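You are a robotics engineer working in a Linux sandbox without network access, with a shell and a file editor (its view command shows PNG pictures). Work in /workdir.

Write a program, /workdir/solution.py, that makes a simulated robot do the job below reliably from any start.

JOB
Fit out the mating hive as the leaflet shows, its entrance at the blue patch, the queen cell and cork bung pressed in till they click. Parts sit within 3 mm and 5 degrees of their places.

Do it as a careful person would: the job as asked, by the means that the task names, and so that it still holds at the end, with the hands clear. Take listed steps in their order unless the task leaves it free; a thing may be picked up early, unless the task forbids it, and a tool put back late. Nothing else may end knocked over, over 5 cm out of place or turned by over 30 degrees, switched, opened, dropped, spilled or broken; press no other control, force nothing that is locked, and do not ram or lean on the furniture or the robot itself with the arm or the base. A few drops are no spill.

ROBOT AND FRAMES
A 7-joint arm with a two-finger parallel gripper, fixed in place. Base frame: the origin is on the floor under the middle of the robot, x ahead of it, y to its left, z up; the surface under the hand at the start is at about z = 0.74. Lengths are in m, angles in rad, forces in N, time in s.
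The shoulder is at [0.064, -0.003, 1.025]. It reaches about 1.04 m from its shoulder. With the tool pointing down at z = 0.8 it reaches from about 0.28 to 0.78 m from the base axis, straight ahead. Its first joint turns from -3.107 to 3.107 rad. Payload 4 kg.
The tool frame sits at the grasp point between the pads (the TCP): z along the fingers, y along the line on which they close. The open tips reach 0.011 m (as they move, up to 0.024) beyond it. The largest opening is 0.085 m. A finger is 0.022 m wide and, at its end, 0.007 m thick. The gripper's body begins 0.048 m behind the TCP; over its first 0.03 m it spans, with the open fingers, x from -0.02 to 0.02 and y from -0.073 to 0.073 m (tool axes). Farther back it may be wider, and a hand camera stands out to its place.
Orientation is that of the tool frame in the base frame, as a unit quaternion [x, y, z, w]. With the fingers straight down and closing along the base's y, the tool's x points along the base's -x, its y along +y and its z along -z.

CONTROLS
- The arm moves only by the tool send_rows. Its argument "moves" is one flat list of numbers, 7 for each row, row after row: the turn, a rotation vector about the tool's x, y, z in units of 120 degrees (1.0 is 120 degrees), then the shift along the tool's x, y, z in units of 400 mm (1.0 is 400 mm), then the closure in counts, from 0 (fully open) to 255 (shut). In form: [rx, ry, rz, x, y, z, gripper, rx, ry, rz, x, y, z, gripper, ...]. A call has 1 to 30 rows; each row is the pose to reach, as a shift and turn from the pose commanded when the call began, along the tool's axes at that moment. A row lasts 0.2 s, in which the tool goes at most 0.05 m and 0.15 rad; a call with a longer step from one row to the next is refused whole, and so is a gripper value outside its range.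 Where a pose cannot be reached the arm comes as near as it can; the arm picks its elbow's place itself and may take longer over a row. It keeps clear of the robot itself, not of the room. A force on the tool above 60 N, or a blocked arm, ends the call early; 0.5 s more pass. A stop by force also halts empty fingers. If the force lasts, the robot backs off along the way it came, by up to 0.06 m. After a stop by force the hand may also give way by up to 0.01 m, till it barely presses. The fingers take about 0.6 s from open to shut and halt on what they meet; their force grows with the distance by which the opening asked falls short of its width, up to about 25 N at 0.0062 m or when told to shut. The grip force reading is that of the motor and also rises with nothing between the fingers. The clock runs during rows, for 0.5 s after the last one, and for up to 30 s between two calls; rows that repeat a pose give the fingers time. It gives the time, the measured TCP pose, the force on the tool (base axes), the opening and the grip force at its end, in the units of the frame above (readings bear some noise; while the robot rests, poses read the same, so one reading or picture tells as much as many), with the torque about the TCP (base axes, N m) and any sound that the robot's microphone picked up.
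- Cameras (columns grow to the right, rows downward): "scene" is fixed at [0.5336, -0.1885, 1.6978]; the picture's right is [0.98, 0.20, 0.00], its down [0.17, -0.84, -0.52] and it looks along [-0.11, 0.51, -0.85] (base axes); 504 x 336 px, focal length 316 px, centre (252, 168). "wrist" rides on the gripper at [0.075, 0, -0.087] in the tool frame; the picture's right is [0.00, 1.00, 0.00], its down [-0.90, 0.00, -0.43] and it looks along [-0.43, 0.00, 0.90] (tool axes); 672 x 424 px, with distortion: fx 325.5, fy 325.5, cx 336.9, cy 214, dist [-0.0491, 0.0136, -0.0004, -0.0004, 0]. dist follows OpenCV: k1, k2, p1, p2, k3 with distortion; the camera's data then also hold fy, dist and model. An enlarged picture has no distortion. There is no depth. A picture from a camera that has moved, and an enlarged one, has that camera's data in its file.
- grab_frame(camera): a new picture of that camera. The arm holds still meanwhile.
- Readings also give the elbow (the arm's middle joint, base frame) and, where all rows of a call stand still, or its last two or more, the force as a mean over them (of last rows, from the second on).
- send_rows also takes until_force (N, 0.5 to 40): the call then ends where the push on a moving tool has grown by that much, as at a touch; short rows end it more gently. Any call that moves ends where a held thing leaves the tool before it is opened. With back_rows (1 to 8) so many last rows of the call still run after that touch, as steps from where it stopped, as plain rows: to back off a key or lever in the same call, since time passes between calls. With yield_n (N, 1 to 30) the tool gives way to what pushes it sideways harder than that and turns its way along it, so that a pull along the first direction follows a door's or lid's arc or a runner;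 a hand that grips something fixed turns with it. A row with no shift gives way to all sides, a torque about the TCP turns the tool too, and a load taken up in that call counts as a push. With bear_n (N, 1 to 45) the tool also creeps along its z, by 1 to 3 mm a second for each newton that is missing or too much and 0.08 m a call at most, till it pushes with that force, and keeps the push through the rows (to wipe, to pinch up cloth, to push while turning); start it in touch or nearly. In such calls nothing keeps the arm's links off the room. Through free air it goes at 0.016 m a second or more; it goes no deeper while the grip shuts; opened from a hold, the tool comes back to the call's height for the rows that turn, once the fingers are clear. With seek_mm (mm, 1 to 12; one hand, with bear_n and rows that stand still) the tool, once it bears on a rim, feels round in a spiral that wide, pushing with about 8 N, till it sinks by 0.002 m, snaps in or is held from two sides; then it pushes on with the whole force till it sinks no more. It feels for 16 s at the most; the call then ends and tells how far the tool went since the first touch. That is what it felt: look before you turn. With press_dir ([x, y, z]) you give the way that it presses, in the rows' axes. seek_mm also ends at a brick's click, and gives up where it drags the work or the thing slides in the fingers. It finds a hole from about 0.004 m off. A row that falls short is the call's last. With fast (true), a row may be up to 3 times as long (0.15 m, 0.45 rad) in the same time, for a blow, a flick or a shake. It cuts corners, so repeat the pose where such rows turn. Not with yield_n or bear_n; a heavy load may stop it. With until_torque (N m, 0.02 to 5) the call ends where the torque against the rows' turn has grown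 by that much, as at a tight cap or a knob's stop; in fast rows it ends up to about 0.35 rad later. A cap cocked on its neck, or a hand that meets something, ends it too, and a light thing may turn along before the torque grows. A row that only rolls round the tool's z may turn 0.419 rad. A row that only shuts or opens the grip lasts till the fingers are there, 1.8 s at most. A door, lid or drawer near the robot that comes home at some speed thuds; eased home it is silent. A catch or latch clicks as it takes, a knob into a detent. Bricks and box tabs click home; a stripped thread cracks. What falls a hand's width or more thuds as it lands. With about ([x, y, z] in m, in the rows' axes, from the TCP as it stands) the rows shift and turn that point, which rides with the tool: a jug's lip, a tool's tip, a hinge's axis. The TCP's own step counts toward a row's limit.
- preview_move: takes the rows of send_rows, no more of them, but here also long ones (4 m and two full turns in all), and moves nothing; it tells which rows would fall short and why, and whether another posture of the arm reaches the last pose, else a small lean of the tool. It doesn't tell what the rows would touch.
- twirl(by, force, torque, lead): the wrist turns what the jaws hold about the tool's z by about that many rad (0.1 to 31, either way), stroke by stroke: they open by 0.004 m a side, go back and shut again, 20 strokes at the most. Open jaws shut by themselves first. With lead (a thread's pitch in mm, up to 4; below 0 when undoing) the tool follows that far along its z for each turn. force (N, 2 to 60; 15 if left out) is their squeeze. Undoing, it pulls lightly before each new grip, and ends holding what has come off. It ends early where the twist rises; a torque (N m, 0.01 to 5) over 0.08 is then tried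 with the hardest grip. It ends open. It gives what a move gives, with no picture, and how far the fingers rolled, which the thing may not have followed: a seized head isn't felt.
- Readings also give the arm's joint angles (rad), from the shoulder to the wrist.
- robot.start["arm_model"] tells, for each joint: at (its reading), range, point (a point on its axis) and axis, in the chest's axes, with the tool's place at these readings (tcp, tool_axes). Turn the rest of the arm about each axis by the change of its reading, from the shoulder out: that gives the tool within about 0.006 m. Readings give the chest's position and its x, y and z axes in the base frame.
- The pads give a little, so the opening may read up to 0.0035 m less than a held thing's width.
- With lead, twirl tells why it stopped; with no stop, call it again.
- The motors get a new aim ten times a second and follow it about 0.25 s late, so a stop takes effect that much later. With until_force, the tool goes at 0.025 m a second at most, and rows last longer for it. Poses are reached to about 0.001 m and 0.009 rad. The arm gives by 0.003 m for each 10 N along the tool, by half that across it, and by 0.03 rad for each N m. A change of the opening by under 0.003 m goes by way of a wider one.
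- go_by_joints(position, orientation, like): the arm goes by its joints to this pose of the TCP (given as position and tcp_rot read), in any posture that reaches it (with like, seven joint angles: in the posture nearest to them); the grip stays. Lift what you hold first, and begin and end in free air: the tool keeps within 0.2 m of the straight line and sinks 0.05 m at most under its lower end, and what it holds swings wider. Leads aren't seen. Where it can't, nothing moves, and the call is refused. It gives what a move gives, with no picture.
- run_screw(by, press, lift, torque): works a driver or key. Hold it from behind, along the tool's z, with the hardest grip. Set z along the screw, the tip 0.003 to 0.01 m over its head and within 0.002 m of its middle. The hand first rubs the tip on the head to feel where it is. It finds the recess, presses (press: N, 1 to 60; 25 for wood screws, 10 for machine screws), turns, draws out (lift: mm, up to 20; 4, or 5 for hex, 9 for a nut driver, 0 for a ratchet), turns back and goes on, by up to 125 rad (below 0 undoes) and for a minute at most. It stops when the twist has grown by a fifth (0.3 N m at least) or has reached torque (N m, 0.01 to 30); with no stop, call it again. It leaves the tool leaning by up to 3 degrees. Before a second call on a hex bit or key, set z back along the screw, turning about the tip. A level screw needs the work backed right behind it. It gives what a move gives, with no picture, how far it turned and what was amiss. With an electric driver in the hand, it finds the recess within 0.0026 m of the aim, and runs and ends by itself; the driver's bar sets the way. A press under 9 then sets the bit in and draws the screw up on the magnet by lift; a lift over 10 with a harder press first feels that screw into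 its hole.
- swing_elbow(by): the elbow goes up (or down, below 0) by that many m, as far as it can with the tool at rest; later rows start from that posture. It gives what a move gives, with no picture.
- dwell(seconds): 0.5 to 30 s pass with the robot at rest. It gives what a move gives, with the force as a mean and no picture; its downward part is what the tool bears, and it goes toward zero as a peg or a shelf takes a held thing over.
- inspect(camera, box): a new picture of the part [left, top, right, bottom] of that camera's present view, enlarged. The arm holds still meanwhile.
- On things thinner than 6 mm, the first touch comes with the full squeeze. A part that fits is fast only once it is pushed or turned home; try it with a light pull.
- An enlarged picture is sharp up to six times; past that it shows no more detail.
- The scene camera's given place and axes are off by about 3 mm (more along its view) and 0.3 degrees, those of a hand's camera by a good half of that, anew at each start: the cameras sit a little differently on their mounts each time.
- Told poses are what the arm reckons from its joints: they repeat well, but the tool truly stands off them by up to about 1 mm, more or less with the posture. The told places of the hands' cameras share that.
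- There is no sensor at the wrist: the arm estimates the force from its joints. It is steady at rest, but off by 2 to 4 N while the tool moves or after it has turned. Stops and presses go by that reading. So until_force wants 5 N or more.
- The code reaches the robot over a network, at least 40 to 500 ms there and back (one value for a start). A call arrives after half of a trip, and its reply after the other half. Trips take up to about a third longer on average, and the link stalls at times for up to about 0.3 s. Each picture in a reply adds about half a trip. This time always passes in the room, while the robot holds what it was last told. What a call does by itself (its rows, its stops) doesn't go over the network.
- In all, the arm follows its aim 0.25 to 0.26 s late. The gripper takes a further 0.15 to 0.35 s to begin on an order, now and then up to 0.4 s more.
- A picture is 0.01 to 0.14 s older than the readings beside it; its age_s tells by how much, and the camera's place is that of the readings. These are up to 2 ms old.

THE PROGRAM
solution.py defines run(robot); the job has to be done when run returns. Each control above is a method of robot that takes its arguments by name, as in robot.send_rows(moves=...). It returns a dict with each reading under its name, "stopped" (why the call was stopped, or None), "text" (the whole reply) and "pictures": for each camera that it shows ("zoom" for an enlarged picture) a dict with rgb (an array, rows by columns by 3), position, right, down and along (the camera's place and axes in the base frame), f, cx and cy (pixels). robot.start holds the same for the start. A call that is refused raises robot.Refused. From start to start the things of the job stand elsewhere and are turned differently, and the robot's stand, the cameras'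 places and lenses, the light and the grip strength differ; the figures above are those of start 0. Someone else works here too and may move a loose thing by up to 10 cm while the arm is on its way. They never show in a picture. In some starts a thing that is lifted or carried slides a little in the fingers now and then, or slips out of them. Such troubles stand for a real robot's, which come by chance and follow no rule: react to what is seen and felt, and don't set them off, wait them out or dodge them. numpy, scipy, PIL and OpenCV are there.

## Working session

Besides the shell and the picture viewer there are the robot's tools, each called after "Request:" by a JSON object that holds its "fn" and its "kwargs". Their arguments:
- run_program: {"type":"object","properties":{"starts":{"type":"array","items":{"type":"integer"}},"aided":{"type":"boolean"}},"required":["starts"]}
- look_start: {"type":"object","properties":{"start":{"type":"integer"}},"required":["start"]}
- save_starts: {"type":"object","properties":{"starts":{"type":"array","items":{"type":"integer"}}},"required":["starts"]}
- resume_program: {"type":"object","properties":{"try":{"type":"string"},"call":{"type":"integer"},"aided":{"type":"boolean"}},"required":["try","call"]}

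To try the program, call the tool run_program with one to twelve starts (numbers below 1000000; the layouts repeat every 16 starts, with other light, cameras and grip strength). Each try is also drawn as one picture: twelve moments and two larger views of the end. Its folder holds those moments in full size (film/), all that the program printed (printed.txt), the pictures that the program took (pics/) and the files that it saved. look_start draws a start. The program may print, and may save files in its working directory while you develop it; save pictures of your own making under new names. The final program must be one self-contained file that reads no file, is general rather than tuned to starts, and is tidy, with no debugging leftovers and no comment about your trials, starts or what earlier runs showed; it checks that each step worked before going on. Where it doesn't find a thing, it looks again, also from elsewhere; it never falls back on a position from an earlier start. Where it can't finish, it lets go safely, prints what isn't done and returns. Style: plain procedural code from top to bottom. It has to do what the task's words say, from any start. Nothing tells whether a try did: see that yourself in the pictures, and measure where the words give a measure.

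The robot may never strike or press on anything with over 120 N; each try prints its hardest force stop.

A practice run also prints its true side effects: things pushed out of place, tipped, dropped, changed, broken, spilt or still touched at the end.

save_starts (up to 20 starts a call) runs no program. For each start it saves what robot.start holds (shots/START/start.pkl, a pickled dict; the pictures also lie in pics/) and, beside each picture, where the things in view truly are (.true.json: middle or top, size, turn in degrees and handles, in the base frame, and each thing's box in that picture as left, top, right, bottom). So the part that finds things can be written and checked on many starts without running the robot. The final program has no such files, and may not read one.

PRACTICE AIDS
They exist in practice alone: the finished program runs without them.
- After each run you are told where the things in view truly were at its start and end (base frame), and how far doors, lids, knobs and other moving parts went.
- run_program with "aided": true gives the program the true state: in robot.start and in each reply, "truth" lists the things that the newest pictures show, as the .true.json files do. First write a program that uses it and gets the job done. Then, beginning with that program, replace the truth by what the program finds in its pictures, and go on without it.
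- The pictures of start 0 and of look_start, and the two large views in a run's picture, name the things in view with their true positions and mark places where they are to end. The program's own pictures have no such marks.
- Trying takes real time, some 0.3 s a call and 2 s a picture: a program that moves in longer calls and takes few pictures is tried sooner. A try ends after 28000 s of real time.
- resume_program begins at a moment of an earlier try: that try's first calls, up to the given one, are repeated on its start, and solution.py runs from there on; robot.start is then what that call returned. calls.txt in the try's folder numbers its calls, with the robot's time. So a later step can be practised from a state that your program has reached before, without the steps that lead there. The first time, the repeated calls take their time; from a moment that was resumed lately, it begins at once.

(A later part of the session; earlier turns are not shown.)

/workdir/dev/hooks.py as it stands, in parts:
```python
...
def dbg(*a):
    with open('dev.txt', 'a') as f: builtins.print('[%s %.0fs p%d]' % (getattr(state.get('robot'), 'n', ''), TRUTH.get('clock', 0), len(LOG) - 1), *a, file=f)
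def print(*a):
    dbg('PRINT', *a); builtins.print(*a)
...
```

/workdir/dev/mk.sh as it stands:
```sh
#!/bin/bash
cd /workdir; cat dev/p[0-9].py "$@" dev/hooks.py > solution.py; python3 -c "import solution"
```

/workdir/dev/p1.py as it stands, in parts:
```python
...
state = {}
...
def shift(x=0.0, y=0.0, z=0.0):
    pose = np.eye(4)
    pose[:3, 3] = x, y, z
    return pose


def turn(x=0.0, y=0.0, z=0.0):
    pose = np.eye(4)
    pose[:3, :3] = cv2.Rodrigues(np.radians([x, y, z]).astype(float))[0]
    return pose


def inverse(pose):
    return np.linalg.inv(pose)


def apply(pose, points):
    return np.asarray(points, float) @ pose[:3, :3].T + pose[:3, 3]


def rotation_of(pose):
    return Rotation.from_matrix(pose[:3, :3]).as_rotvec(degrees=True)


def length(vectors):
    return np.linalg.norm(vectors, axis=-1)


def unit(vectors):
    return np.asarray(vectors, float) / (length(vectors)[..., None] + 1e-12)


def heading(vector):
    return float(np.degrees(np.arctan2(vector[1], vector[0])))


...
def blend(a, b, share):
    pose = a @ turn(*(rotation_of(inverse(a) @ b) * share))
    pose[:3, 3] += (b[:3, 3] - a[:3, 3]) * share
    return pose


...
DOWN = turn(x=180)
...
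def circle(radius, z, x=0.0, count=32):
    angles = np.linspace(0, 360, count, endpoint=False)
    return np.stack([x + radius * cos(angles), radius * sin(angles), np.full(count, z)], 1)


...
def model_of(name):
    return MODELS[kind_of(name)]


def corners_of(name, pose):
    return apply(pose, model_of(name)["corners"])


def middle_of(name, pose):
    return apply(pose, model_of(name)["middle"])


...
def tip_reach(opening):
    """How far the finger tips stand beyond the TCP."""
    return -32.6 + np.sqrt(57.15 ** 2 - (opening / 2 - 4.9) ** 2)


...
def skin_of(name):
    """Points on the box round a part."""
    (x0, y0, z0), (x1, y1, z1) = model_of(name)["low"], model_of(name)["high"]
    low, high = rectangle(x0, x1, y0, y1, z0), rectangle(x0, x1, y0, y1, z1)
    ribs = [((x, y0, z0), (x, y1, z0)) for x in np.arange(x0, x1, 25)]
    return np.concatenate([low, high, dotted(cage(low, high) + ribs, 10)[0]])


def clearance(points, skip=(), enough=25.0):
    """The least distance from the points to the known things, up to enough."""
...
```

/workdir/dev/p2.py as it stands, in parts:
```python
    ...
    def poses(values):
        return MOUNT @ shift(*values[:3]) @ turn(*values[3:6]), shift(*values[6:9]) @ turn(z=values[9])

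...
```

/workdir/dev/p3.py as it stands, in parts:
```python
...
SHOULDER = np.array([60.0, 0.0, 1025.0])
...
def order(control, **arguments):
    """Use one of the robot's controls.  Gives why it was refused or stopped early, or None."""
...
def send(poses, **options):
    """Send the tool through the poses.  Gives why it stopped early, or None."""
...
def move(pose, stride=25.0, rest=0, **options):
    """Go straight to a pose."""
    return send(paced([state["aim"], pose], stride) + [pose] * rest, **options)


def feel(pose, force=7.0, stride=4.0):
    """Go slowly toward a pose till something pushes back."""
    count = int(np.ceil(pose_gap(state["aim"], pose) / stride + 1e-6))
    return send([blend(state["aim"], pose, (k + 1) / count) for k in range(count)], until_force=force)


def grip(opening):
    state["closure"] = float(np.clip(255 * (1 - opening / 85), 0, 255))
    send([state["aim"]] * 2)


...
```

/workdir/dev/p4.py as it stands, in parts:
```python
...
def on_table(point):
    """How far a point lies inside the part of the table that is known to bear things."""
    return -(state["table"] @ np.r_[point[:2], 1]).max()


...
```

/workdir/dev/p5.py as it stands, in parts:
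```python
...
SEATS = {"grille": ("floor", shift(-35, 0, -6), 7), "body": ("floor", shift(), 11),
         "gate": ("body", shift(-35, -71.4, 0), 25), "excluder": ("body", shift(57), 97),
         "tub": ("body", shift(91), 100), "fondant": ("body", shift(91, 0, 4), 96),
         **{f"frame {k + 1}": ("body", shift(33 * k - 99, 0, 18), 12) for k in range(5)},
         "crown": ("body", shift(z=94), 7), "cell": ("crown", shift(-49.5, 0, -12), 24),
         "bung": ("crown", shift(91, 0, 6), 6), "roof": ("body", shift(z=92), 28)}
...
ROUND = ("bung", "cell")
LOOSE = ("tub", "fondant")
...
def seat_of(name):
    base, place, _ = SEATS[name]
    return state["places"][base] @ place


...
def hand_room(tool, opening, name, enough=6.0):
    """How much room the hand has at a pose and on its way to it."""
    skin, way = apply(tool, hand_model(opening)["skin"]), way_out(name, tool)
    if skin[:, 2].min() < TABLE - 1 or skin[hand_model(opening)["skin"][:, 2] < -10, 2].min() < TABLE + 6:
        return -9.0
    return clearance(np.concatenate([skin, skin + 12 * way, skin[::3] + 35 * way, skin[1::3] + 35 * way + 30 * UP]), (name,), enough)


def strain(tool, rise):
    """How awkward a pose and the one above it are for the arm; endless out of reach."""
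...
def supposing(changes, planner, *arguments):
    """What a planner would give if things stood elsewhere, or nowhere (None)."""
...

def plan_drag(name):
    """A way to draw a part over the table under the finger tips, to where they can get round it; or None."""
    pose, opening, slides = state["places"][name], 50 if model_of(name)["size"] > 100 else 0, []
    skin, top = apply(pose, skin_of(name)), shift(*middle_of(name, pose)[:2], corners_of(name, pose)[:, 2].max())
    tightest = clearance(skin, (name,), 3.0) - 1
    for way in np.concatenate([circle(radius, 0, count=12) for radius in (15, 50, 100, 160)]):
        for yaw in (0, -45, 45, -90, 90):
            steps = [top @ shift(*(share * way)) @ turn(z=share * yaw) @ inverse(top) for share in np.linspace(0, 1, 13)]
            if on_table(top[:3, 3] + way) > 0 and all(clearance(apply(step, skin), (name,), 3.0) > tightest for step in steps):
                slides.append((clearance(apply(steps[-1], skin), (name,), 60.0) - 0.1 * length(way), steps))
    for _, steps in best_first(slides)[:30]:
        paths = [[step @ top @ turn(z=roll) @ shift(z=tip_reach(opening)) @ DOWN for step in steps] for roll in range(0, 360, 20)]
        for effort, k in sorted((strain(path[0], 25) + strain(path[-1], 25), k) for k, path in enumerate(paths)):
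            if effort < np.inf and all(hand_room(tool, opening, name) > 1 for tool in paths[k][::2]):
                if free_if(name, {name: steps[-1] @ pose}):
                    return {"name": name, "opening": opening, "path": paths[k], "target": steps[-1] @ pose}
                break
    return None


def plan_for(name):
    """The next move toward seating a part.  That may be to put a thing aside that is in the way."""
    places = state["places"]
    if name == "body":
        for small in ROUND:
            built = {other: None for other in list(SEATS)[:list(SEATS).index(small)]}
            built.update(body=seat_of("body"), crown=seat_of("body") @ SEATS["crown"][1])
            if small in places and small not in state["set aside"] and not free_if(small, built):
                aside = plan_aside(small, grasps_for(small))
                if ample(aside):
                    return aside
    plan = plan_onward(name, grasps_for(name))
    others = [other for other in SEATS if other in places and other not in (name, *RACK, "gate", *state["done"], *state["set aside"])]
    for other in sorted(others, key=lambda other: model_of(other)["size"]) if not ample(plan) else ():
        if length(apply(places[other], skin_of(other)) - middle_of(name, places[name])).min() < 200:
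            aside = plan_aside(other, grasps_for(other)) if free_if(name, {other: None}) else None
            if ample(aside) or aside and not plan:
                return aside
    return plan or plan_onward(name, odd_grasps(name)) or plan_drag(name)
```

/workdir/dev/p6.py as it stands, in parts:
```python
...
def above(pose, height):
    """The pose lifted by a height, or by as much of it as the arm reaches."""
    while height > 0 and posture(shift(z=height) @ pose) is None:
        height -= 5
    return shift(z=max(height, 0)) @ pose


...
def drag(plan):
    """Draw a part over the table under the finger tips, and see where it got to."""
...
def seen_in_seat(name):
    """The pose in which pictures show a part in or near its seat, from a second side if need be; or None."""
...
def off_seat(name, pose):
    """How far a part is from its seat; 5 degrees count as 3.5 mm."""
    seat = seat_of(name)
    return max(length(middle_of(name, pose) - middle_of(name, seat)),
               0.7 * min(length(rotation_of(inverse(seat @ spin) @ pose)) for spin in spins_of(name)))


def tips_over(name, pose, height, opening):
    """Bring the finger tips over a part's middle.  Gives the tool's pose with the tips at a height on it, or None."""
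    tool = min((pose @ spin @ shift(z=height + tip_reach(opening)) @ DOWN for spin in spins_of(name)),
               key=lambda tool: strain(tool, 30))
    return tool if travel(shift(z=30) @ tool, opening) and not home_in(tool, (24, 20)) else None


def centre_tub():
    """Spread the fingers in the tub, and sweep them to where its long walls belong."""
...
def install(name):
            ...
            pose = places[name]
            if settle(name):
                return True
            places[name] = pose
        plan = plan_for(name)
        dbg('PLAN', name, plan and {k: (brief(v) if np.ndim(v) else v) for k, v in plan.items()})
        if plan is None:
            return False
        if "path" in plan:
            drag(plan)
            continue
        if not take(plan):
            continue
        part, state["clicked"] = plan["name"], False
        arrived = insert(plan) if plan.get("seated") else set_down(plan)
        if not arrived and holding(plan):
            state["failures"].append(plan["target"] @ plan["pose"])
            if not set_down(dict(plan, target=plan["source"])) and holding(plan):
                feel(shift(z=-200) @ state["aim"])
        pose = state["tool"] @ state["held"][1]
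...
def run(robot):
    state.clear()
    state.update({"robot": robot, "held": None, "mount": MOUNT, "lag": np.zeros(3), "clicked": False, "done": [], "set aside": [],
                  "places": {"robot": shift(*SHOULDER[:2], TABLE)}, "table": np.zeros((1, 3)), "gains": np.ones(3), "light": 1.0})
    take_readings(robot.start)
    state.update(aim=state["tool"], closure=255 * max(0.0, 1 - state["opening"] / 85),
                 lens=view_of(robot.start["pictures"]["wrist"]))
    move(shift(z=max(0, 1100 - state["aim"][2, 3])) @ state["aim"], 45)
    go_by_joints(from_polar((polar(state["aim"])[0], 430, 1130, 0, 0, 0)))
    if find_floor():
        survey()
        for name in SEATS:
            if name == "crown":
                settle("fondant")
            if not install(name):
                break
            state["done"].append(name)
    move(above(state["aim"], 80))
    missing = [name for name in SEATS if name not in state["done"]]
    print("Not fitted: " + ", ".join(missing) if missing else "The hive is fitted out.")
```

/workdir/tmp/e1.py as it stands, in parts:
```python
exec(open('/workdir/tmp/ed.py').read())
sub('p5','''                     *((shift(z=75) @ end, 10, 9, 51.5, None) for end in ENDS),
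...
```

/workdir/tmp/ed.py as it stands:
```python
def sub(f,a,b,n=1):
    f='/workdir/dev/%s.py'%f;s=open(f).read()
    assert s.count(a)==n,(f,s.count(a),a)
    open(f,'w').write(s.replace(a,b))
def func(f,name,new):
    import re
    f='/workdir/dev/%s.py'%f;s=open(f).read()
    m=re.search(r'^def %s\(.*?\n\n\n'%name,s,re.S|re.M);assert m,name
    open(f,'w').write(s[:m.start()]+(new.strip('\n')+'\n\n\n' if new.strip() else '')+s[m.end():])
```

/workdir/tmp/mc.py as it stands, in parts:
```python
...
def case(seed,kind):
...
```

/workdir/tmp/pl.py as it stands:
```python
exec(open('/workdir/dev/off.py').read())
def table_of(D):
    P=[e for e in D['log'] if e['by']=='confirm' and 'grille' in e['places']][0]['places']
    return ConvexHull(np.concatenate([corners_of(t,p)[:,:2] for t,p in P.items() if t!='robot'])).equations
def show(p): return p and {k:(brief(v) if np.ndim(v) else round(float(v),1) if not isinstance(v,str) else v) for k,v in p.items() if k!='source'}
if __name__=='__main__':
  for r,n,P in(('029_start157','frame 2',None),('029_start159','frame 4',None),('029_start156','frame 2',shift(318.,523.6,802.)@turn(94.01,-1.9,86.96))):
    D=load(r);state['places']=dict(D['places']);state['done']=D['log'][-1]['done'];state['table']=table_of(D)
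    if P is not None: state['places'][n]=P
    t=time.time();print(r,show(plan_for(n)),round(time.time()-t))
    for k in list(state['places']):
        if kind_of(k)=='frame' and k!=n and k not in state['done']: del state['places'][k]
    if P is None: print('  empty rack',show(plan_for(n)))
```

```bash
cd /workdir; sed -n 95,398p dev/p1.py
```

```text
def centred(half_x, half_y, z, x=0.0, y=0.0):
    return rectangle(x - half_x, x + half_x, y - half_y, y + half_y, z)


def circle(radius, z, x=0.0, count=32):
    angles = np.linspace(0, 360, count, endpoint=False)
    return np.stack([x + radius * cos(angles), radius * sin(angles), np.full(count, z)], 1)


def outline(*rings):
    return [(a, b) for ring in rings for a, b in zip(ring, np.roll(ring, -1, 0))]


def rim_of(half_x, half_y, z):
    """Ten points on each side of a rectangle."""
    return np.concatenate([np.linspace(a, b, 12)[1:-1] for a, b in outline(centred(half_x, half_y, z))])


def cage(low, high):
    return outline(low, high) + list(zip(low, high))


def solid(*rings):
    """A convex solid: its corners and the planes of its faces."""
    corners = np.concatenate(rings)
    planes = np.unique(ConvexHull(corners).equations.round(5), axis=0)
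    return {"corners": corners, "planes": planes}


def depth_in(piece, points):
    """How deep the points lie in a solid; below 0 outside it."""
    return -(points @ piece["planes"][:, :3].T + piece["planes"][:, 3]).max(1)


def box(x0, x1, y0, y1, z0, z1):
    return solid(rectangle(x0, x1, y0, y1, z0), rectangle(x0, x1, y0, y1, z1))


def drum(radius, z0, z1, at=(0, 0, 0)):
    return solid(circle(radius, z0, count=16) + at, circle(radius, z1, count=16) + at)


def dotted(edges, spacing):
    """Points along edges, with the edges' directions."""
    points, ways = [np.zeros((0, 3))], [np.zeros((0, 3))]
    for a, b in np.array(edges, float).reshape(-1, 2, 3):
        count = max(1, int(length(b - a) / spacing))
        points.append(a + (b - a) * (np.arange(count)[:, None] + 0.5) / count)
        ways.append(np.tile(unit(b - a), (count, 1)))
    return np.concatenate(points), np.concatenate(ways)


def model(solids, edges=(), spacing=2.5, barrels=(), details=(), plain=False):
    """Barrels (radius, z0, z1) are round sides, whose outline depends on the eye.  Details show only from near.
    A plain thing has one colour all over, so the edges within its silhouette are faint."""
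    corners = np.concatenate([piece["corners"] for piece in solids])
    low, high = corners.min(0), corners.max(0)
    filling = np.random.default_rng(0).uniform(low, high, (1500, 3))
    inside = np.any([depth_in(piece, filling) > 0 for piece in solids], 0)
    return {"solids": solids, "dots": dotted(edges, spacing), "near dots": dotted([*edges, *details], spacing),
            "spacing": spacing, "barrels": barrels, "plain": plain, "corners": corners, "low": low, "high": high,
            "middle": (low + high) / 2, "size": length(high - low), "filling": filling[inside][:200],
            "dense filling": filling[inside]}


def floor_model():
    cleats = [box(x - 4, x + 4, -40, 40, 0, 10) for x in (-135, 135)]
    cleats += [box(x - 18, x + 18, y - 4, y + 4, 0, 10) for x in (-102, 102) for y in (-73, 73)]
    edges = outline(rectangle(-141, 141, -113, 79, 0), rectangle(-75, 5, -111, -86, 0), centred(51.1, 36.1, 0, x=-35))
    board = [box(-141, 141, -113, 79, -30, -6), box(-141, -86, -113, 79, -9, 0), box(16, 141, -113, 79, -9, 0),
             box(-141, 141, -113, -36, -9, 0), box(-141, 141, 36, 79, -9, 0)]
    return model(board + cleats, edges)


def grille_model():
    slots = [centred(1.87, 4.2, 4.4, x=5.92 * (i - 7.5), y=10.1 * (j - 2.5)) for i in range(16) for j in range(6)]
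    return model([box(-50, 50, -35, 35, 0, 4), box(-20, 20, -4, 4, 3, 17)],
                 outline(centred(50, 35, 4)) + outline(centred(18, 4, 16))[::2], details=outline(*slots[::5]))


def body_model():
    solids = [box(-130, -119, -68, 68, 0, 100), box(119, 130, -68, 68, 0, 100)]
    edges = cage(centred(130, 68, 0), centred(130, 68, 100)) + outline(centred(119, 62, 100))
    spacers = [(x - 6.8, x + 6.8) for x in (-82.5, -49.5, -16.5, 16.5)] + [(-118, -108.7), (42.7, 54.3), (59.7, 118)]
    for side in (-1, 1):
        solids += [box(-130, 130, 62 * side, 68 * side, 0, 100), box(-130, 130, 56 * side, 68 * side, 0, 88)]
        edges += [((-119, 56 * side, z), (119, 56 * side, z)) for z in (0, 88)]
        for x0, x1 in spacers:
            solids.append(box(x0, x1, 56 * side, 63 * side, 87, 97))
            edges += outline(rectangle(x0, x1, 56 * side, 62 * side, 96.5))[0:2]
            edges += [((x0, 56 * side, 96.5), (x0, 62 * side, 96.5))]
            edges += [((x, 56 * side, 88), (x, 56 * side, 96.5)) for x in (x0, x1)]
        for x0 in (50.3, 59.7):
            solids.append(box(x0, x0 + 4, 51 * side, 57 * side, 0, 86))
            edges += [((x, 51 * side, 0), (x, 51 * side, 83)) for x in (x0, x0 + 4)]
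        solids.append(box(-35 + 22.7 * side, -35 + 28 * side, -78, -67, 0, 25))
        solids.append(box(-35 + 17 * side, -35 + 28 * side, -78, -75, 0, 25))
        edges += outline(rectangle(-35 + 17 * side, -35 + 28 * side, -78, -75, 25))
        edges += [((119 * side, -56, 0), (119 * side, 56, 0))]
    return model(solids, edges, spacing=2.8)


def slab_model(half_x, half_y, height, bevel, spacing, notch=()):
    """An upright block with bevels round its top and its foot."""
    foot, top = centred(half_x - bevel, half_y - bevel, 0), centred(half_x - bevel, half_y - bevel, height)
    low, high = centred(half_x, half_y, bevel), centred(half_x, half_y, height - bevel)
    cuts = [((x0, y, z0), (x1, y, z1)) for y in (-half_y, half_y) for (x0, z0), (x1, z1) in zip(notch, notch[1:])]
    return model([solid(foot, low, high, top)], cage(low, high) + cuts, spacing, details=outline(top, foot), plain=not notch)


def tub_model():
    solids = [box(-25, 25, -53, 53, 0, 4)]
    for side in (-1, 1):
        solids += [box(22 * side, 25 * side, -53, 53, 0, 92), box(-25, 25, 50 * side, 53 * side, 0, 92)]
    return model(solids, cage(centred(25, 53, 0), centred(25, 53, 92)) + cage(centred(22, 50, 4), centred(22, 50, 92)))


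def frame_model():
    edges = cage(centred(9, 61, 70.6), centred(9, 61, 79.4)) + cage(centred(6, 50, 0), centred(6, 50, 70))
    edges += [((x, y, 6), (x, y, 70)) for x in (-6, 6) for y in (-42, 42)] + [((x, -42, 6), (x, 42, 6)) for x in (-6, 6)]
    return model([box(-9, 9, -61, 61, 70.4, 79.6), box(-6, 6, -50, 50, 0, 80)], edges, spacing=2.0, plain=True)


def crown_model():
    edges = outline(centred(135, 73, 12), centred(10, 30, 26, x=10), circle(7.35, 12, x=-49.5), circle(13.2, 12, x=91))
    return model([box(-135, 135, -73, 73, 0, 12), box(0, 20, -30, 30, 10, 26)], edges)


def roof_model():
    edges = cage(centred(143, 81, 0), centred(143, 81, 42)) + outline(centred(60, 10, 42), centred(60, 10, 58))
    return model([box(-143, 143, -81, 81, 0, 42), box(-60, 60, -10, 10, 40, 58)], edges)


def bung_model():
    return model([drum(17, 6, 19), drum(16, 8, 20), drum(12.5, 0, 8)],
                 outline(circle(17, 19), circle(17, 6), circle(11.5, 0)),
                 spacing=1.5, barrels=[(17, 6, 19)], details=outline(circle(16, 20)))


def cell_model():
    edges = outline(circle(12, 37), circle(12, 24), circle(7, 18, count=16),
                    circle(5, 16, count=16), circle(3, 0, count=12))
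    return model([drum(12, 24, 37), drum(11, 26, 38), drum(7, 18, 28), drum(5, 5, 20), drum(3, 0, 7)], edges,
                 spacing=1.1, barrels=[(12, 24, 37), (7, 18, 24), (5, 5, 16)], details=outline(circle(11, 38)))


def leaflet_model():
    return model([solid(centred(210, 96.5, 0), apply(SHEET, centred(210, 148.5, 0)))],
                 outline(apply(SHEET, centred(210, 148.5, 0))), spacing=8)


def block_model():
    """The block that is meant to hold the queen cell."""
    return model([box(-16, 16, -16, 16, 0, 25.5)], outline(centred(16, 16, 27), centred(7.5, 7.5, 27)), spacing=2.0)


def pads_model():
    """The pads of the wide open fingers, in the tool's frame."""
    edges = []
    for side in (-1, 1):
        edges += [((x, y * side, -26), (x, y * side, 6)) for x, y in ((11, 44.19), (11, 49.31), (-11, 42.64))]
        edges += [((-x, 42.64 * side, z), (x, 42.64 * side, z)) for x, z in ((6, 11), (10, -26.5))]
        edges += [((11, 44.5 * side, -26.5), (11, 49 * side, -26.5))]
    return model([box(-11, 11, 42.64 * side, 49.31 * side, -26.5, 11) for side in (-1, 1)], edges, spacing=1.0)


MODELS = {"floor": floor_model(), "grille": grille_model(), "body": body_model(),
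          "gate": slab_model(22, 3, 52, 1, 1.0, ((-5, 0), (-5, 6), (5, 6), (5, 0))),
          "excluder": slab_model(2, 54.5, 96, 0.7, 2.0),
          "tub": tub_model(), "fondant": slab_model(18, 45, 80, 2.7, 2.0), "frame": frame_model(),
          "crown": crown_model(), "bung": bung_model(), "cell": cell_model(), "roof": roof_model(),
          "leaflet": leaflet_model(), "block": block_model(), "pads": pads_model(),
          "rack": model([box(-25, 25, -68, 68, -8, 0), box(-11, 11, -58, 58, -2, 20)]),
          "gatehead": model([box(-22, 22, -3, 3, 19, 52)], cage(centred(22, 3, 20), centred(22, 3, 51.3))[4:], 1.0),
          "stand": model([box(-27, 27, -8, 8, -5, 19)]),
          "robot": model([drum(62, 0, 400), box(-200, 130, -160, 160, -50, 10), drum(25, 0, 1000, (-120, 150, 0))])}


# How the frames and the excluder stand in their rack.
RACK = {**{f"frame {k + 1}": shift(40 * k - 80) for k in range(5)}, "excluder": shift(124.7) @ turn(y=3)}
MODELS["combs"] = model([solid(apply(pose, piece["corners"])) for name, pose in RACK.items()
                         for piece in MODELS[name.split()[0]]["solids"]],
                        outline(*(centred(9, 61, 80, x=40 * k - 80) for k in range(5)), centred(2, 54.5, 96, x=129.7)))

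# Ranges of hue, saturation and brightness.
COLOURS = {"floor": ((12, 37), (0.3, 0.82), (0.2, 2)), "grille": ((0, 360), (0, 0.4), (0, 0.42)),
           "body": ((29, 56), (0.42, 1), (0.15, 2)), "gate": ((200, 240), (0.28, 1), (0.15, 2)),
           "excluder": ((10, 35), (0.42, 1), (0.15, 2)), "tub": ((0, 360), (0, 0.29), (0.29, 2)),
           "fondant": ((-50, 36), (0, 0.47), (0.42, 2)), "frame": ((26, 54), (0.16, 0.9), (0.2, 2)),
           "crown": ((26, 53), (0.17, 0.66), (0.25, 2)), "bung": ((24, 43), (0.3, 0.73), (0.22, 2)),
           "cell": ((75, 155), (0.3, 1), (0.08, 2)), "roof": ((72, 158), (0.18, 0.6), (0.15, 2)),
           "combs": ((20, 54), (0.17, 0.9), (0.2, 2)), "block": ((12, 34), (0.4, 1), (0.08, 2))}
COLOURS["gatehead"] = COLOURS["gate"]
FLOOR_RGB = np.array([152, 101, 65])


def kind_of(name):
    return name.split()[0]


def model_of(name):
    return MODELS[kind_of(name)]


def corners_of(name, pose):
    return apply(pose, model_of(name)["corners"])


def middle_of(name, pose):
    return apply(pose, model_of(name)["middle"])


def resting(name, attitude, height):
    """The pose in which a thing with that attitude rests at a height, with its middle over the origin."""
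    x, y, _ = middle_of(name, attitude)
    return shift(-x, -y, height - corners_of(name, attitude)[:, 2].min()) @ attitude


def tip_reach(opening):
    """How far the finger tips stand beyond the TCP."""
    return -32.6 + np.sqrt(57.15 ** 2 - (opening / 2 - 4.9) ** 2)


def hand_model(opening):
    """The gripper with camera and wrist in the tool's frame; 'skin' are points on it."""
    opening = int(round(opening))
    hands = state.setdefault("hands", {})
    if opening not in hands:
        pad, tip = opening / 2, tip_reach(opening)
        swing = 33 - np.degrees(np.arcsin((pad - 5.2) / 57.3))
        knuckle, knuckle_z = 30.6 + 31.8 * cos(swing), -83.5 + 31.8 * sin(swing)
        pieces = [(circle(30, -62, count=12) * (0.7, 1.3, 1), circle(40, -85, count=12), 12),
                  (centred(20, 20, -48), centred(20, 38, -70), 10),
                  (circle(40, -85, count=12), circle(48, -150, count=12), 20),
                  (circle(48, -150, count=12), circle(55, -350, count=12), 30),
                  (rectangle(58, 94, -22, 22, -78), rectangle(58, 106, -22, 22, -120), 12),
                  (rectangle(40, 76, -47, 47, -125), rectangle(40, 76, -47, 47, -170), 20),
                  (rectangle(-60, -35, -25, 25, -87), rectangle(-60, -35, -25, 25, -135), 14)]
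        for side in (-1, 1):
            for half, (a0, a1, za), (b0, b1, zb), spacing in (
                    (11, (pad, pad + 7, tip), (pad, pad + 7, tip - 38), 3),
                    (7, (pad + 6, pad + 11.5, tip - 6), (pad + 6, pad + 14, tip - 11), 3),
                    (7, (pad + 6, pad + 14, tip - 11), (pad + 6, pad + 15, tip - 38), 5),
                    (14, (pad + 2, pad + 16, tip - 36), (pad + 2, pad + 33, tip - 56), 7),
                    (19.5, (pad + 2, pad + 14, tip - 39), (7, 19, -77), 7),
                    (14, (pad + 18, pad + 32, tip - 50), (knuckle - 7, knuckle + 6.5, knuckle_z + 2), 7),
                    (14, (35, knuckle + 6.5, knuckle_z + 2), (35, knuckle + 5, knuckle_z - 7), 9)):
                pieces.append((rectangle(-half, half, a0 * side, a1 * side, za),
                               rectangle(-half, half, b0 * side, b1 * side, zb), spacing))
        hands[opening] = model([solid(a, b) for a, b, _ in pieces])
        hands[opening]["fingers"] = model(hands[opening]["solids"][7:])
        hands[opening]["skin"] = np.concatenate(
            [hands[opening]["corners"]] + [dotted(cage(a, b), spacing)[0] for a, b, spacing in pieces])
    return hands[opening]


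def skin_of(name):
    """Points on the box round a part."""
    (x0, y0, z0), (x1, y1, z1) = model_of(name)["low"], model_of(name)["high"]
    low, high = rectangle(x0, x1, y0, y1, z0), rectangle(x0, x1, y0, y1, z1)
    ribs = [((x, y0, z0), (x, y1, z0)) for x in np.arange(x0, x1, 25)]
    return np.concatenate([low, high, dotted(cage(low, high) + ribs, 10)[0]])


def clearance(points, skip=(), enough=25.0):
    """The least distance from the points to the known things, up to enough."""
    least = enough
    for name, pose in state["places"].items():
        if name in skip:
            continue
        shape = model_of(name)
        local = apply(inverse(pose), points)
        local = local[((local > shape["low"] - least) & (local < shape["high"] + least)).all(1)]
        for piece in shape["solids"] if len(local) else ():
            least = min(least, -depth_in(piece, local).max())
    return least


def depth_in_things(points, skip=()):
    """How deep each point lies in the table or in a known thing of a kind not skipped; below 0 outside them all."""
    return np.max([TABLE - points[:, 2]] + [depth_in(piece, apply(inverse(pose), points))
                                            for name, pose in state["places"].items() if kind_of(name) not in skip
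                                            for piece in model_of(name)["solids"]], 0)


def hidden(eye, points, screens):
    """Which points lie behind one of the screens, given as (model, pose, growth)."""
    behind = np.zeros(len(points), bool)
    for shape, pose, growth in screens:
        back = inverse(pose)
        local, origin = apply(back, points), apply(back, eye)
        ways = origin - local + 1e-9
        near, far = (shape["low"] - 2 - local) / ways, (shape["high"] + 2 - local) / ways
        chosen = np.flatnonzero(np.maximum(np.minimum(near, far).max(1), 0) < np.maximum(near, far).min(1))
        for piece in shape["solids"] if len(chosen) else ():
            normals, offsets = piece["planes"][:, :3], piece["planes"][:, 3] - growth
            rate = ways[chosen] @ normals.T + 1e-12
            crossing = -(local[chosen] @ normals.T + offsets) / rate
            enters = np.where(rate < 0, crossing, 0).max(1).clip(0)
            leaves = np.where(rate > 0, crossing, 1).min(1).clip(None, 1)
            behind[chosen[enters < leaves]] = True
    return behind
```

```bash
cd /workdir; export OMP_NUM_THREADS=1 OPENBLAS_NUM_THREADS=1; cat > tmp/dg.py <<'EOF'
import sys
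exec(open('/workdir/tmp/mc.py').read())
for seed,kind in [(4,'tub'),(6,'tub'),(8,'tub'),(1,'cell'),(7,'cell')]:
    k,name=case(seed,kind);P=state['places'];h=inverse(P['floor'])@P[name]
    pose, opening, slides = P[name], 50 if model_of(name)["size"] > 100 else 0, []
    skin, top = apply(pose, skin_of(name)), shift(*middle_of(name, pose)[:2], corners_of(name, pose)[:, 2].max())
    near=sorted((round(supposing({o:None for o in P if o!=m},clearance,skin,(),200.)),m) for m in P if m!=name)[:4]
    print(seed,name,'lay',k,'hive',middle_of(name,h).round(),'axis z',h[:3,2].round(2),'base',middle_of(name,pose).round(),near)
    tightest = clearance(skin, (name,), 3.0) - 1
    for way in np.concatenate([circle(radius, 0, count=12) for radius in (15, 50, 100, 160)]):
        for yaw in (0, -45, 45, -90, 90):
            steps = [top @ shift(*(share * way)) @ turn(z=share * yaw) @ inverse(top) for share in np.linspace(0, 1, 13)]
            if on_table(top[:3, 3] + way) > 0 and all(clearance(apply(step, skin), (name,), 3.0) > tightest for step in steps):
                slides.append((clearance(apply(steps[-1], skin), (name,), 60.0) - 0.1 * length(way), steps))
    print(' slides',len(slides),'start rooms',[(round(min(999,strain(t,25))),round(hand_room(t,opening,name))) for roll in range(0,360,40) for t in [top@turn(z=roll)@shift(z=tip_reach(opening))@DOWN]])
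EOF
time python3 tmp/dg.py
```

```text
4 tub lay 11 hive [268. 126.  -5.] axis z [0.19 0.98 0.  ] base [686. 350. 765.] [(4, 'rack frame 4'), (5, 'rack frame 3'), (13, 'leaflet'), (13, 'rack frame 2')]
 slides 18 start rooms [(999, 6), (999, 6), (999, 6), (999, 6), (999, 6), (999, 6), (999, 6), (999, 6), (999, 6)]
6 tub lay 7 hive [ 133. -203.   -5.] axis z [0.05 1.   0.  ] base [357. 212. 765.] [(2, 'fondant'), (15, 'crown'), (41, 'floor'), (60, 'bung')]
 slides 5 start rooms [(1, 6), (0, 6), (1, 6), (2, 6), (2, 6), (8, 6), (6, 6), (2, 6), (2, 6)]
8 tub lay 11 hive [271. 119.  -5.] axis z [0.04 1.   0.  ] base [683. 343. 765.] [(4, 'rack frame 4'), (5, 'rack frame 3'), (6, 'rack frame 2'), (8, 'rack frame 1')]
 slides 24 start rooms [(5, 6), (4, 6), (5, 6), (6, 6), (7, 6), (14, 6), (9, 6), (6, 6), (6, 6)]
1 cell lay 7 hive [-164.    4.  -20.] axis z [0.5  0.83 0.24] base [293. 568. 750.] [(2, 'floor'), (15, 'body'), (39, 'frame 1'), (54, 'roof')]
 slides 104 start rooms [(1, -6), (1, -6), (0, -6), (1, -6), (2, -6), (3, -6), (10, -6), (4, -6), (2, -6)]
7 cell lay 15 hive [-159.  -48.  -20.] axis z [-0.04  0.97  0.24] base [259. 527. 750.] [(5, 'floor'), (16, 'body'), (33, 'roof'), (41, 'frame 1')]
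 slides 71 start rooms [(1, -6), (1, -6), (0, -6), (1, -6), (2, -6), (3, -6), (10, -6), (5, -6), (2, -6)]
real	0m4.888s
user	0m4.664s
sys	0m0.079s
```

```bash
cd /workdir; export OMP_NUM_THREADS=1 OPENBLAS_NUM_THREADS=1; cat > tmp/e.py <<'EOF'
exec(open('/workdir/tmp/ed.py').read())
func('p5','plan_drag','')
sub('p5',' or plan_drag(name)','')
func('p6','drag','')
sub('p6','''        if "path" in plan:
            drag(plan)
            continue
''','')
func('p6','bear_on','''
def touch_top(name, pose):
    """Set the shut fingers on a part's top, and tell whether they touch it."""
    tool = tips_over(name, pose, model_of(name)["high"][2], 0)
    return tool is not None and (feel(shift(z=3) @ tool) or feel(shift(z=-8) @ tool, force=6, stride=1))


def centre_fondant(pose):
    """Work the fondant to the middle of the tub under the finger tips, in ever shorter strokes along the tub."""
    seat = seat_of("fondant")
    way = 1.2 * (seat - pose)[:2, 3] - 0.5 * unit(pose[:2, 3] - SHOULDER[:2])  # the arm gives outward as it presses
    if touch_top("fondant", pose):
        strokes = np.repeat([0, 3.5, -3.2, 2.7, -2.2, 1.7, -1.2, 0], 3)
        send([shift(*(min(k / 2, 1) * way + stroke * seat[:2, 1]), -2.5) @ state["aim"] for k, stroke in enumerate(strokes)])
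        dbg(' worked', state["force"])
        move(shift(z=9) @ state["aim"], 6, rest=1)
    move(above(state["aim"], 75))


def press_home(name, pose, force):
    if touch_top(name, pose):
        send([state["aim"]] * 14, bear_n=force)
        state["aim"] = state["tool"]
    move(above(state["aim"], 80))
''')
func('p6','settle','''
def settle(name, leeway=1.4):
    """Tell whether a part sits in its seat.  Loose fits are eased to its middle, and plugs pressed till they click."""
    state["places"][name] = seat_of(name)
    for attempt, limit in enumerate((leeway, *np.linspace(1.5, 2.4, 7), np.inf)):
        tub = seen_in_seat("tub") if name == "fondant" else None
        pose = seen_in_seat(name)
        if pose is None:
            return False
        state["places"][name], tub = blend(seat_of(name), pose, 0.5), pose if name == "tub" else tub
        if tub is not None and off_seat("tub", tub) > limit + 0.15 * attempt:
            centre_tub()
        elif name == "fondant" and off_seat(name, pose) > limit:
            centre_fondant(pose)
        elif attempt < 2 and name in ROUND and not state["clicked"]:
            press_home(name, pose, 20 + 15 * attempt)
        else:
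            return off_seat(name, pose) < 3 or name in LOOSE
''')
sub('p6','''                settle("fondant")
''','''                settle("fondant", 2.1)
''')
EOF
python3 tmp/e.py; grep -n "bear_on" dev/p*.py; sed -n 1,140p dev/p4.py
```

```text
# ---------------------------------------------------------------- finding things

SURE = 0.45
CROSS = np.array([(0, 0), (1, 0), (0, 1), (-1, 0), (0, -1)])


def coloured(name, rgb):
    """Which pixels have the thing's colour; burnt-out ones are paler and yellower."""
    balanced = np.where(rgb > 250, 1, np.minimum(rgb * state["gains"] / 255, 1)).astype(np.float32)
    hue, saturation, value = np.moveaxis(cv2.cvtColor(balanced, cv2.COLOR_RGB2HSV), -1, 0)
    (h0, h1), (s0, s1), (v0, v1) = COLOURS[kind_of(name)]
    burnt = rgb.max(-1) > 245
    return ((((hue - h0) % 360 <= h1 - h0 + 15 * burnt) | (saturation < 0.07)) & (saturation >= s0 - 0.5 * s0 * burnt)
            & (saturation <= s1) & (value >= v0 * state["light"]) & (value <= v1 * state["light"]))


def colours_on(name, pose, view):
    """A row of the colours that a view shows on a thing, and how much of the thing it shows."""
    points = apply(pose, model_of(name)["filling"])
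    pixels = project(view, points)[0]
    shown = in_frame(view, pixels)
    shown[shown] = ~hidden(view["camera"][:3, 3], points[shown], view["screens"] + screens_for(name))
    return sample(view["rgb"], pixels[None] * shown[:, None])[:, shown], shown.mean()


def colour_share(name, pose, views):
    """How much of a thing has its colour in the views, and the most of it that one view shows."""
    samples = [colours_on(name, pose, view) for view in views]
    hits = [hit for colours, shown in samples if shown for hit in coloured(name, colours)[0]]
    return (float(np.mean(hits)), max(shown for _, shown in samples)) if hits else (0.0, 0.0)


def balance_colours(view):
    """Gauge the brightness and colour cast of light and camera on the floor board."""
    logs = np.log((1 + colours_on("floor", state["places"]["floor"], view)[0][0]) / FLOOR_RGB)
    state["gains"] = np.exp(-0.8 * np.median(logs - logs.mean(1, keepdims=True), 0).clip(-0.25, 0.25))
    state["light"] = np.exp(0.5 * np.median(logs.mean(1)))
    dbg('gains', state["gains"], state["light"])


def window_of(view, step, height):
    """The grid cells of a level plane that a view covers, as the first and the one past the last."""
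    eye = view["camera"][:3, 3]
    rays = np.c_[(rectangle(0, 1, 0, 1, 0)[:, :2] * view["size"] - view["centre"]) / view["focal"], np.ones(4)]
    rays = rays @ view["camera"][:3, :3].T
    ground = eye[:2] + (rays[:, :2] / np.maximum(-rays[:, 2:], 0.05)).clip(-1.1, 1.1) * max(eye[2] - height, 50)
    return np.floor(ground.min(0) / step).astype(int) - 2, np.ceil(ground.max(0) / step).astype(int) + 2


def plan_of(view, step, height, first, last):
    """The view laid flat on a level grid: its colours, what it sees, and its edges in eight directions and in any."""
    to_camera = inverse(view["camera"]) @ shift(*(first * step), height) @ np.diag([step, step, 1, 1])
    lens = np.array([[view["focal"], 0, view["centre"][0]], [0, view["focal"], view["centre"][1]], [0, 0, 1]])

    def flat(image):
        return cv2.warpPerspective(image, lens @ to_camera[:3, [0, 1, 3]], (last - first).tolist(),
                                   flags=cv2.INTER_LINEAR | cv2.WARP_INVERSE_MAP, borderMode=cv2.BORDER_REPLICATE)

    blind = np.pad(np.zeros(view["size"][::-1] - 6, np.uint8), 3, constant_values=1)
    for screen, pose, _ in view["screens"]:
        for piece in screen["solids"]:
            corners = project(view, apply(pose, piece["corners"]))[0].clip(-9999, 9999)
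            cv2.fillConvexPoly(blind, cv2.convexHull(corners.astype(np.int32)), 1)
    seen = flat(blind) == 0
    shrink = step * view["focal"] / max(view["camera"][2, 3] - height, 50)
    rgb = flat(cv2.GaussianBlur(view["rgb"], (0, 0), 0.3 * shrink))
    dx, dy = (cv2.Scharr(np.log(rgb + 25), -1, *order, scale=1 / 16) for order in ((1, 0), (0, 1)))
    even, odd = (dy * dy - dx * dx).sum(2), -2 * (dx * dy).sum(2)
    power = np.hypot(even, odd) + 1e-9
    strength = 100 * power / (power + 0.01) * seen
    matches = [((even * float(cos(45 * k)) + odd * float(sin(45 * k))) / power * 4 - 2.4).clip(0, 1) for k in range(8)] + [1]
    return rgb, seen, np.array([cv2.dilate((strength * match).astype(np.uint8), np.ones((2, 2))) for match in matches]) * seen


def mosaic(name, views, step, height, first, last):
    """The mean of the views' plans, from 0 to 100: nine maps of edges and one of the thing's colour."""
    total, count = np.full((10, *(last - first)[::-1]), 15, np.uint16), np.full((last - first)[::-1], 0.4, np.float32)
    for view in views:
        low, high = window_of(view, step, height)
        low, high = np.maximum(low, first), np.minimum(high, last)
        if (high > low).all():
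            rgb, seen, edges = plan_of(view, step, height, low, high)
            here = (..., *(slice(a, b) for a, b in zip((low - first)[::-1], (high - first)[::-1])))
            total[:9][here] += edges
            total[9][here] += (coloured(name, rgb) & seen) * np.uint16(100)
            count[here] += seen
    return np.array([(layer / count).astype(np.uint8) for layer in total])


def guesses(name, rest, views, near, reach, count):
    """The likeliest poses of a thing within reach of a point, given how it rests: its tilt and height."""
    shape = model_of(name)
    rest = shift(*-apply(rest, shape["middle"])[:2]) @ rest
    points, ways = apply(rest, shape["dots"][0]), shape["dots"][1] @ rest[:3, :3].T
    keep = (abs(ways[:, 2]) < 0.95) & ~hidden(apply(rest, shape["middle"]) + 400 * UP, points, [(shape, rest, -0.4)])
    if name in ("body", "tub") and rest[2, 2] > 0.7:
        keep &= shape["dots"][0][:, 2] > shape["high"][2] - 2
    chosen = np.flatnonzero(keep)[np.linspace(0, keep.sum() - 1, min(keep.sum(), 60)).astype(int)]
    points, ways, filling = points[chosen], ways[chosen], apply(rest, shape["filling"][:30])
    top, radius = points[:, 2].max(), length(np.r_[points, filling][:, :2]).max()
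    step = 1.5 if radius < 30 else 2.0 if radius < 100 else 4.0 if radius < 200 else 6.0
    levels = np.round(top - 3 * step * np.round((top - points[:, 2]) / (3 * step)))
    depths = [min(levels[levels > z - 2], default=levels.max()) for z in filling[:, 2]]
    halo = circle(radius + 16, 0, count=24 if name == "cell" else 0)
    first, last = ((near[:2] - reach) // step).astype(int), ((near[:2] + reach) // step).astype(int) + 2
    border = int((radius + 16) / step) + 2
    maps = {z: mosaic(name, views, step, z, first - border, last + border) for z in set(levels)}
    columns, rows = last - first
    best, best_yaw, glow = np.zeros((3, rows, columns), np.float32)
    for x, y, _ in np.rint(halo / step).astype(int) + border:
        glow += maps[levels.min()][9, y:y + rows, x:x + columns]
    for yaw in np.linspace(0, 360, 4 * int(radius / step * 0.8 + 1), endpoint=False):
        edges, tint = np.zeros((2, rows, columns), np.uint16)
        sectors = np.rint((np.degrees(np.arctan2(ways[:, 1], ways[:, 0])) + yaw) / 22.5).astype(int) % 8
        sectors[abs(ways[:, 2]) > 0.3] = 8
        for (x, y, _), z, sector in zip(np.ceil(apply(turn(z=yaw), points) / step).astype(int) + border, levels, sectors):
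            edges += maps[z][sector, y:y + rows, x:x + columns]
        for (x, y, _), z in zip(np.rint(apply(turn(z=yaw), filling) / step).astype(int) + border, depths):
            tint += maps[z][9, y:y + rows, x:x + columns]
        score = edges * (tint - glow)
        best_yaw[score > best] = yaw
        np.maximum(best, score, out=best)
    found = []
    for _ in range(count):
        row, column = np.unravel_index(best.argmax(), best.shape)
        found.append((best[row, column] / (1e4 * len(points) * len(filling)),
                      shift(*(step * (first + (column, row)))) @ turn(z=best_yaw[row, column]) @ rest))
        cv2.circle(best, (int(column), int(row)), 6, 0, -1)
    return found


def rail_at_feeder(pose, views):
    """Whether the body's unbroken pale rail lies at its feeder end, and the gaps for the frames at the other."""
    spots = apply(pose, [(x * end, 59 * side, 96.5) for end in (1, -1) for side in (1, -1) for x in (66, 99, 82.5)])
    votes = 0.0
    for view in views:
        pixels = project(view, spots)[0]
        shown = in_frame(view, pixels) & ~hidden(view["camera"][:3, 3], spots, view["screens"] + screens_for("body"))
        pale = np.log(sample(view["rgb"], pixels[None])[0, :, 2] + 10).reshape(4, 3)
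        votes += ((pale @ (0.5, 0.5, -1) + 0.5).clip(-0.5, 0.5) * shown.reshape(4, 3).all(1)) @ (1, 1, -1, -1)
```

```bash
cd /workdir; cat > dev/e14.py <<'EOF'
# experiment: fondant centring statistics, induced drops of frames on the way to the hive
DROP = {'armed': None, 'rng': None}
_send = send
def send(poses, **options):
    if DROP['armed'] is not None and state["held"] and not options:
        xs = [apply(inverse(state["places"]["body"]), p[:3, 3])[0] for p in poses]
        ks = [k for k, x in enumerate(xs) if x < DROP['armed']]
        if not ks: return _send(poses, **options)
        k = max(0, ks[0] - 2); DROP['armed'] = None
        moves = []; poses = (poses + poses[-1:] * 3)[:min(k, 26) + 3]
        for i, pose in enumerate(poses):
            step = inverse(state["aim"]) @ pose
            moves += [*(rotation_of(step) / 120), *(step[:3, 3] / 400), state["closure"] if i < len(poses) - 3 else max(0, 255 * (1 - (state["opening"] + 5) / 85))]
        order("send_rows", moves=[float(v) for v in moves])
        state["aim"] = poses[-1] if not state["reply"]["stopped"] else state["tool"]
        dbg('INDUCED', state["held"][0], k)
        grip(0)
        return "lost"
    return _send(poses, **options)
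_install = install
def install(name):
    if DROP['rng'] is None: DROP['rng'] = np.random.default_rng(int(state["robot"].start["pictures"]["wrist"]["rgb"].sum()))
    rng = DROP['rng']
    if name == "crown": return False
    armed = rng.random() < {"frame 1": .5, "frame 2": .5, "frame 3": .3, "frame 4": .2, "frame 5": .2}.get(name, 0)
    DROP['armed'] = rng.uniform(SEATS[name][1][0, 3] + 10, 150) if armed else None
    ok = _install(name)
    dbg('RESULT', name, 'dropped' if armed and DROP['armed'] is None else 'plain', ok)
    if name == "fondant" and ok:
        seat = seat_of(name); pose = seen_in_seat(name)
        for k in range(4):
            if pose is None: break
            off = seat[:3, :2] @ (1.5 * unit(rng.normal(size=2))) * (k % 2 == 0)
            body = state["places"]["body"]
            old = SEATS[name]; SEATS[name] = (old[0], old[1] @ shift(*(off @ seat[:3, :2])), old[2])
            way = (seat_of(name) - pose)[:3, 3]
            centre_fondant(pose)
            SEATS[name] = old
            new = seen_in_seat(name)
            if new is not None: dbg('DRAG', [(way @ seat[:3, :2]).round(1).tolist(), ((new - pose)[:3, 3] @ seat[:3, :2]).round(1).tolist(), round(heading((inverse(pose) @ new)[:3, 0]), 1)])
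            pose = new
    return ok
EOF
dev/mk.sh dev/e14.py
```

```text
(no output)
```

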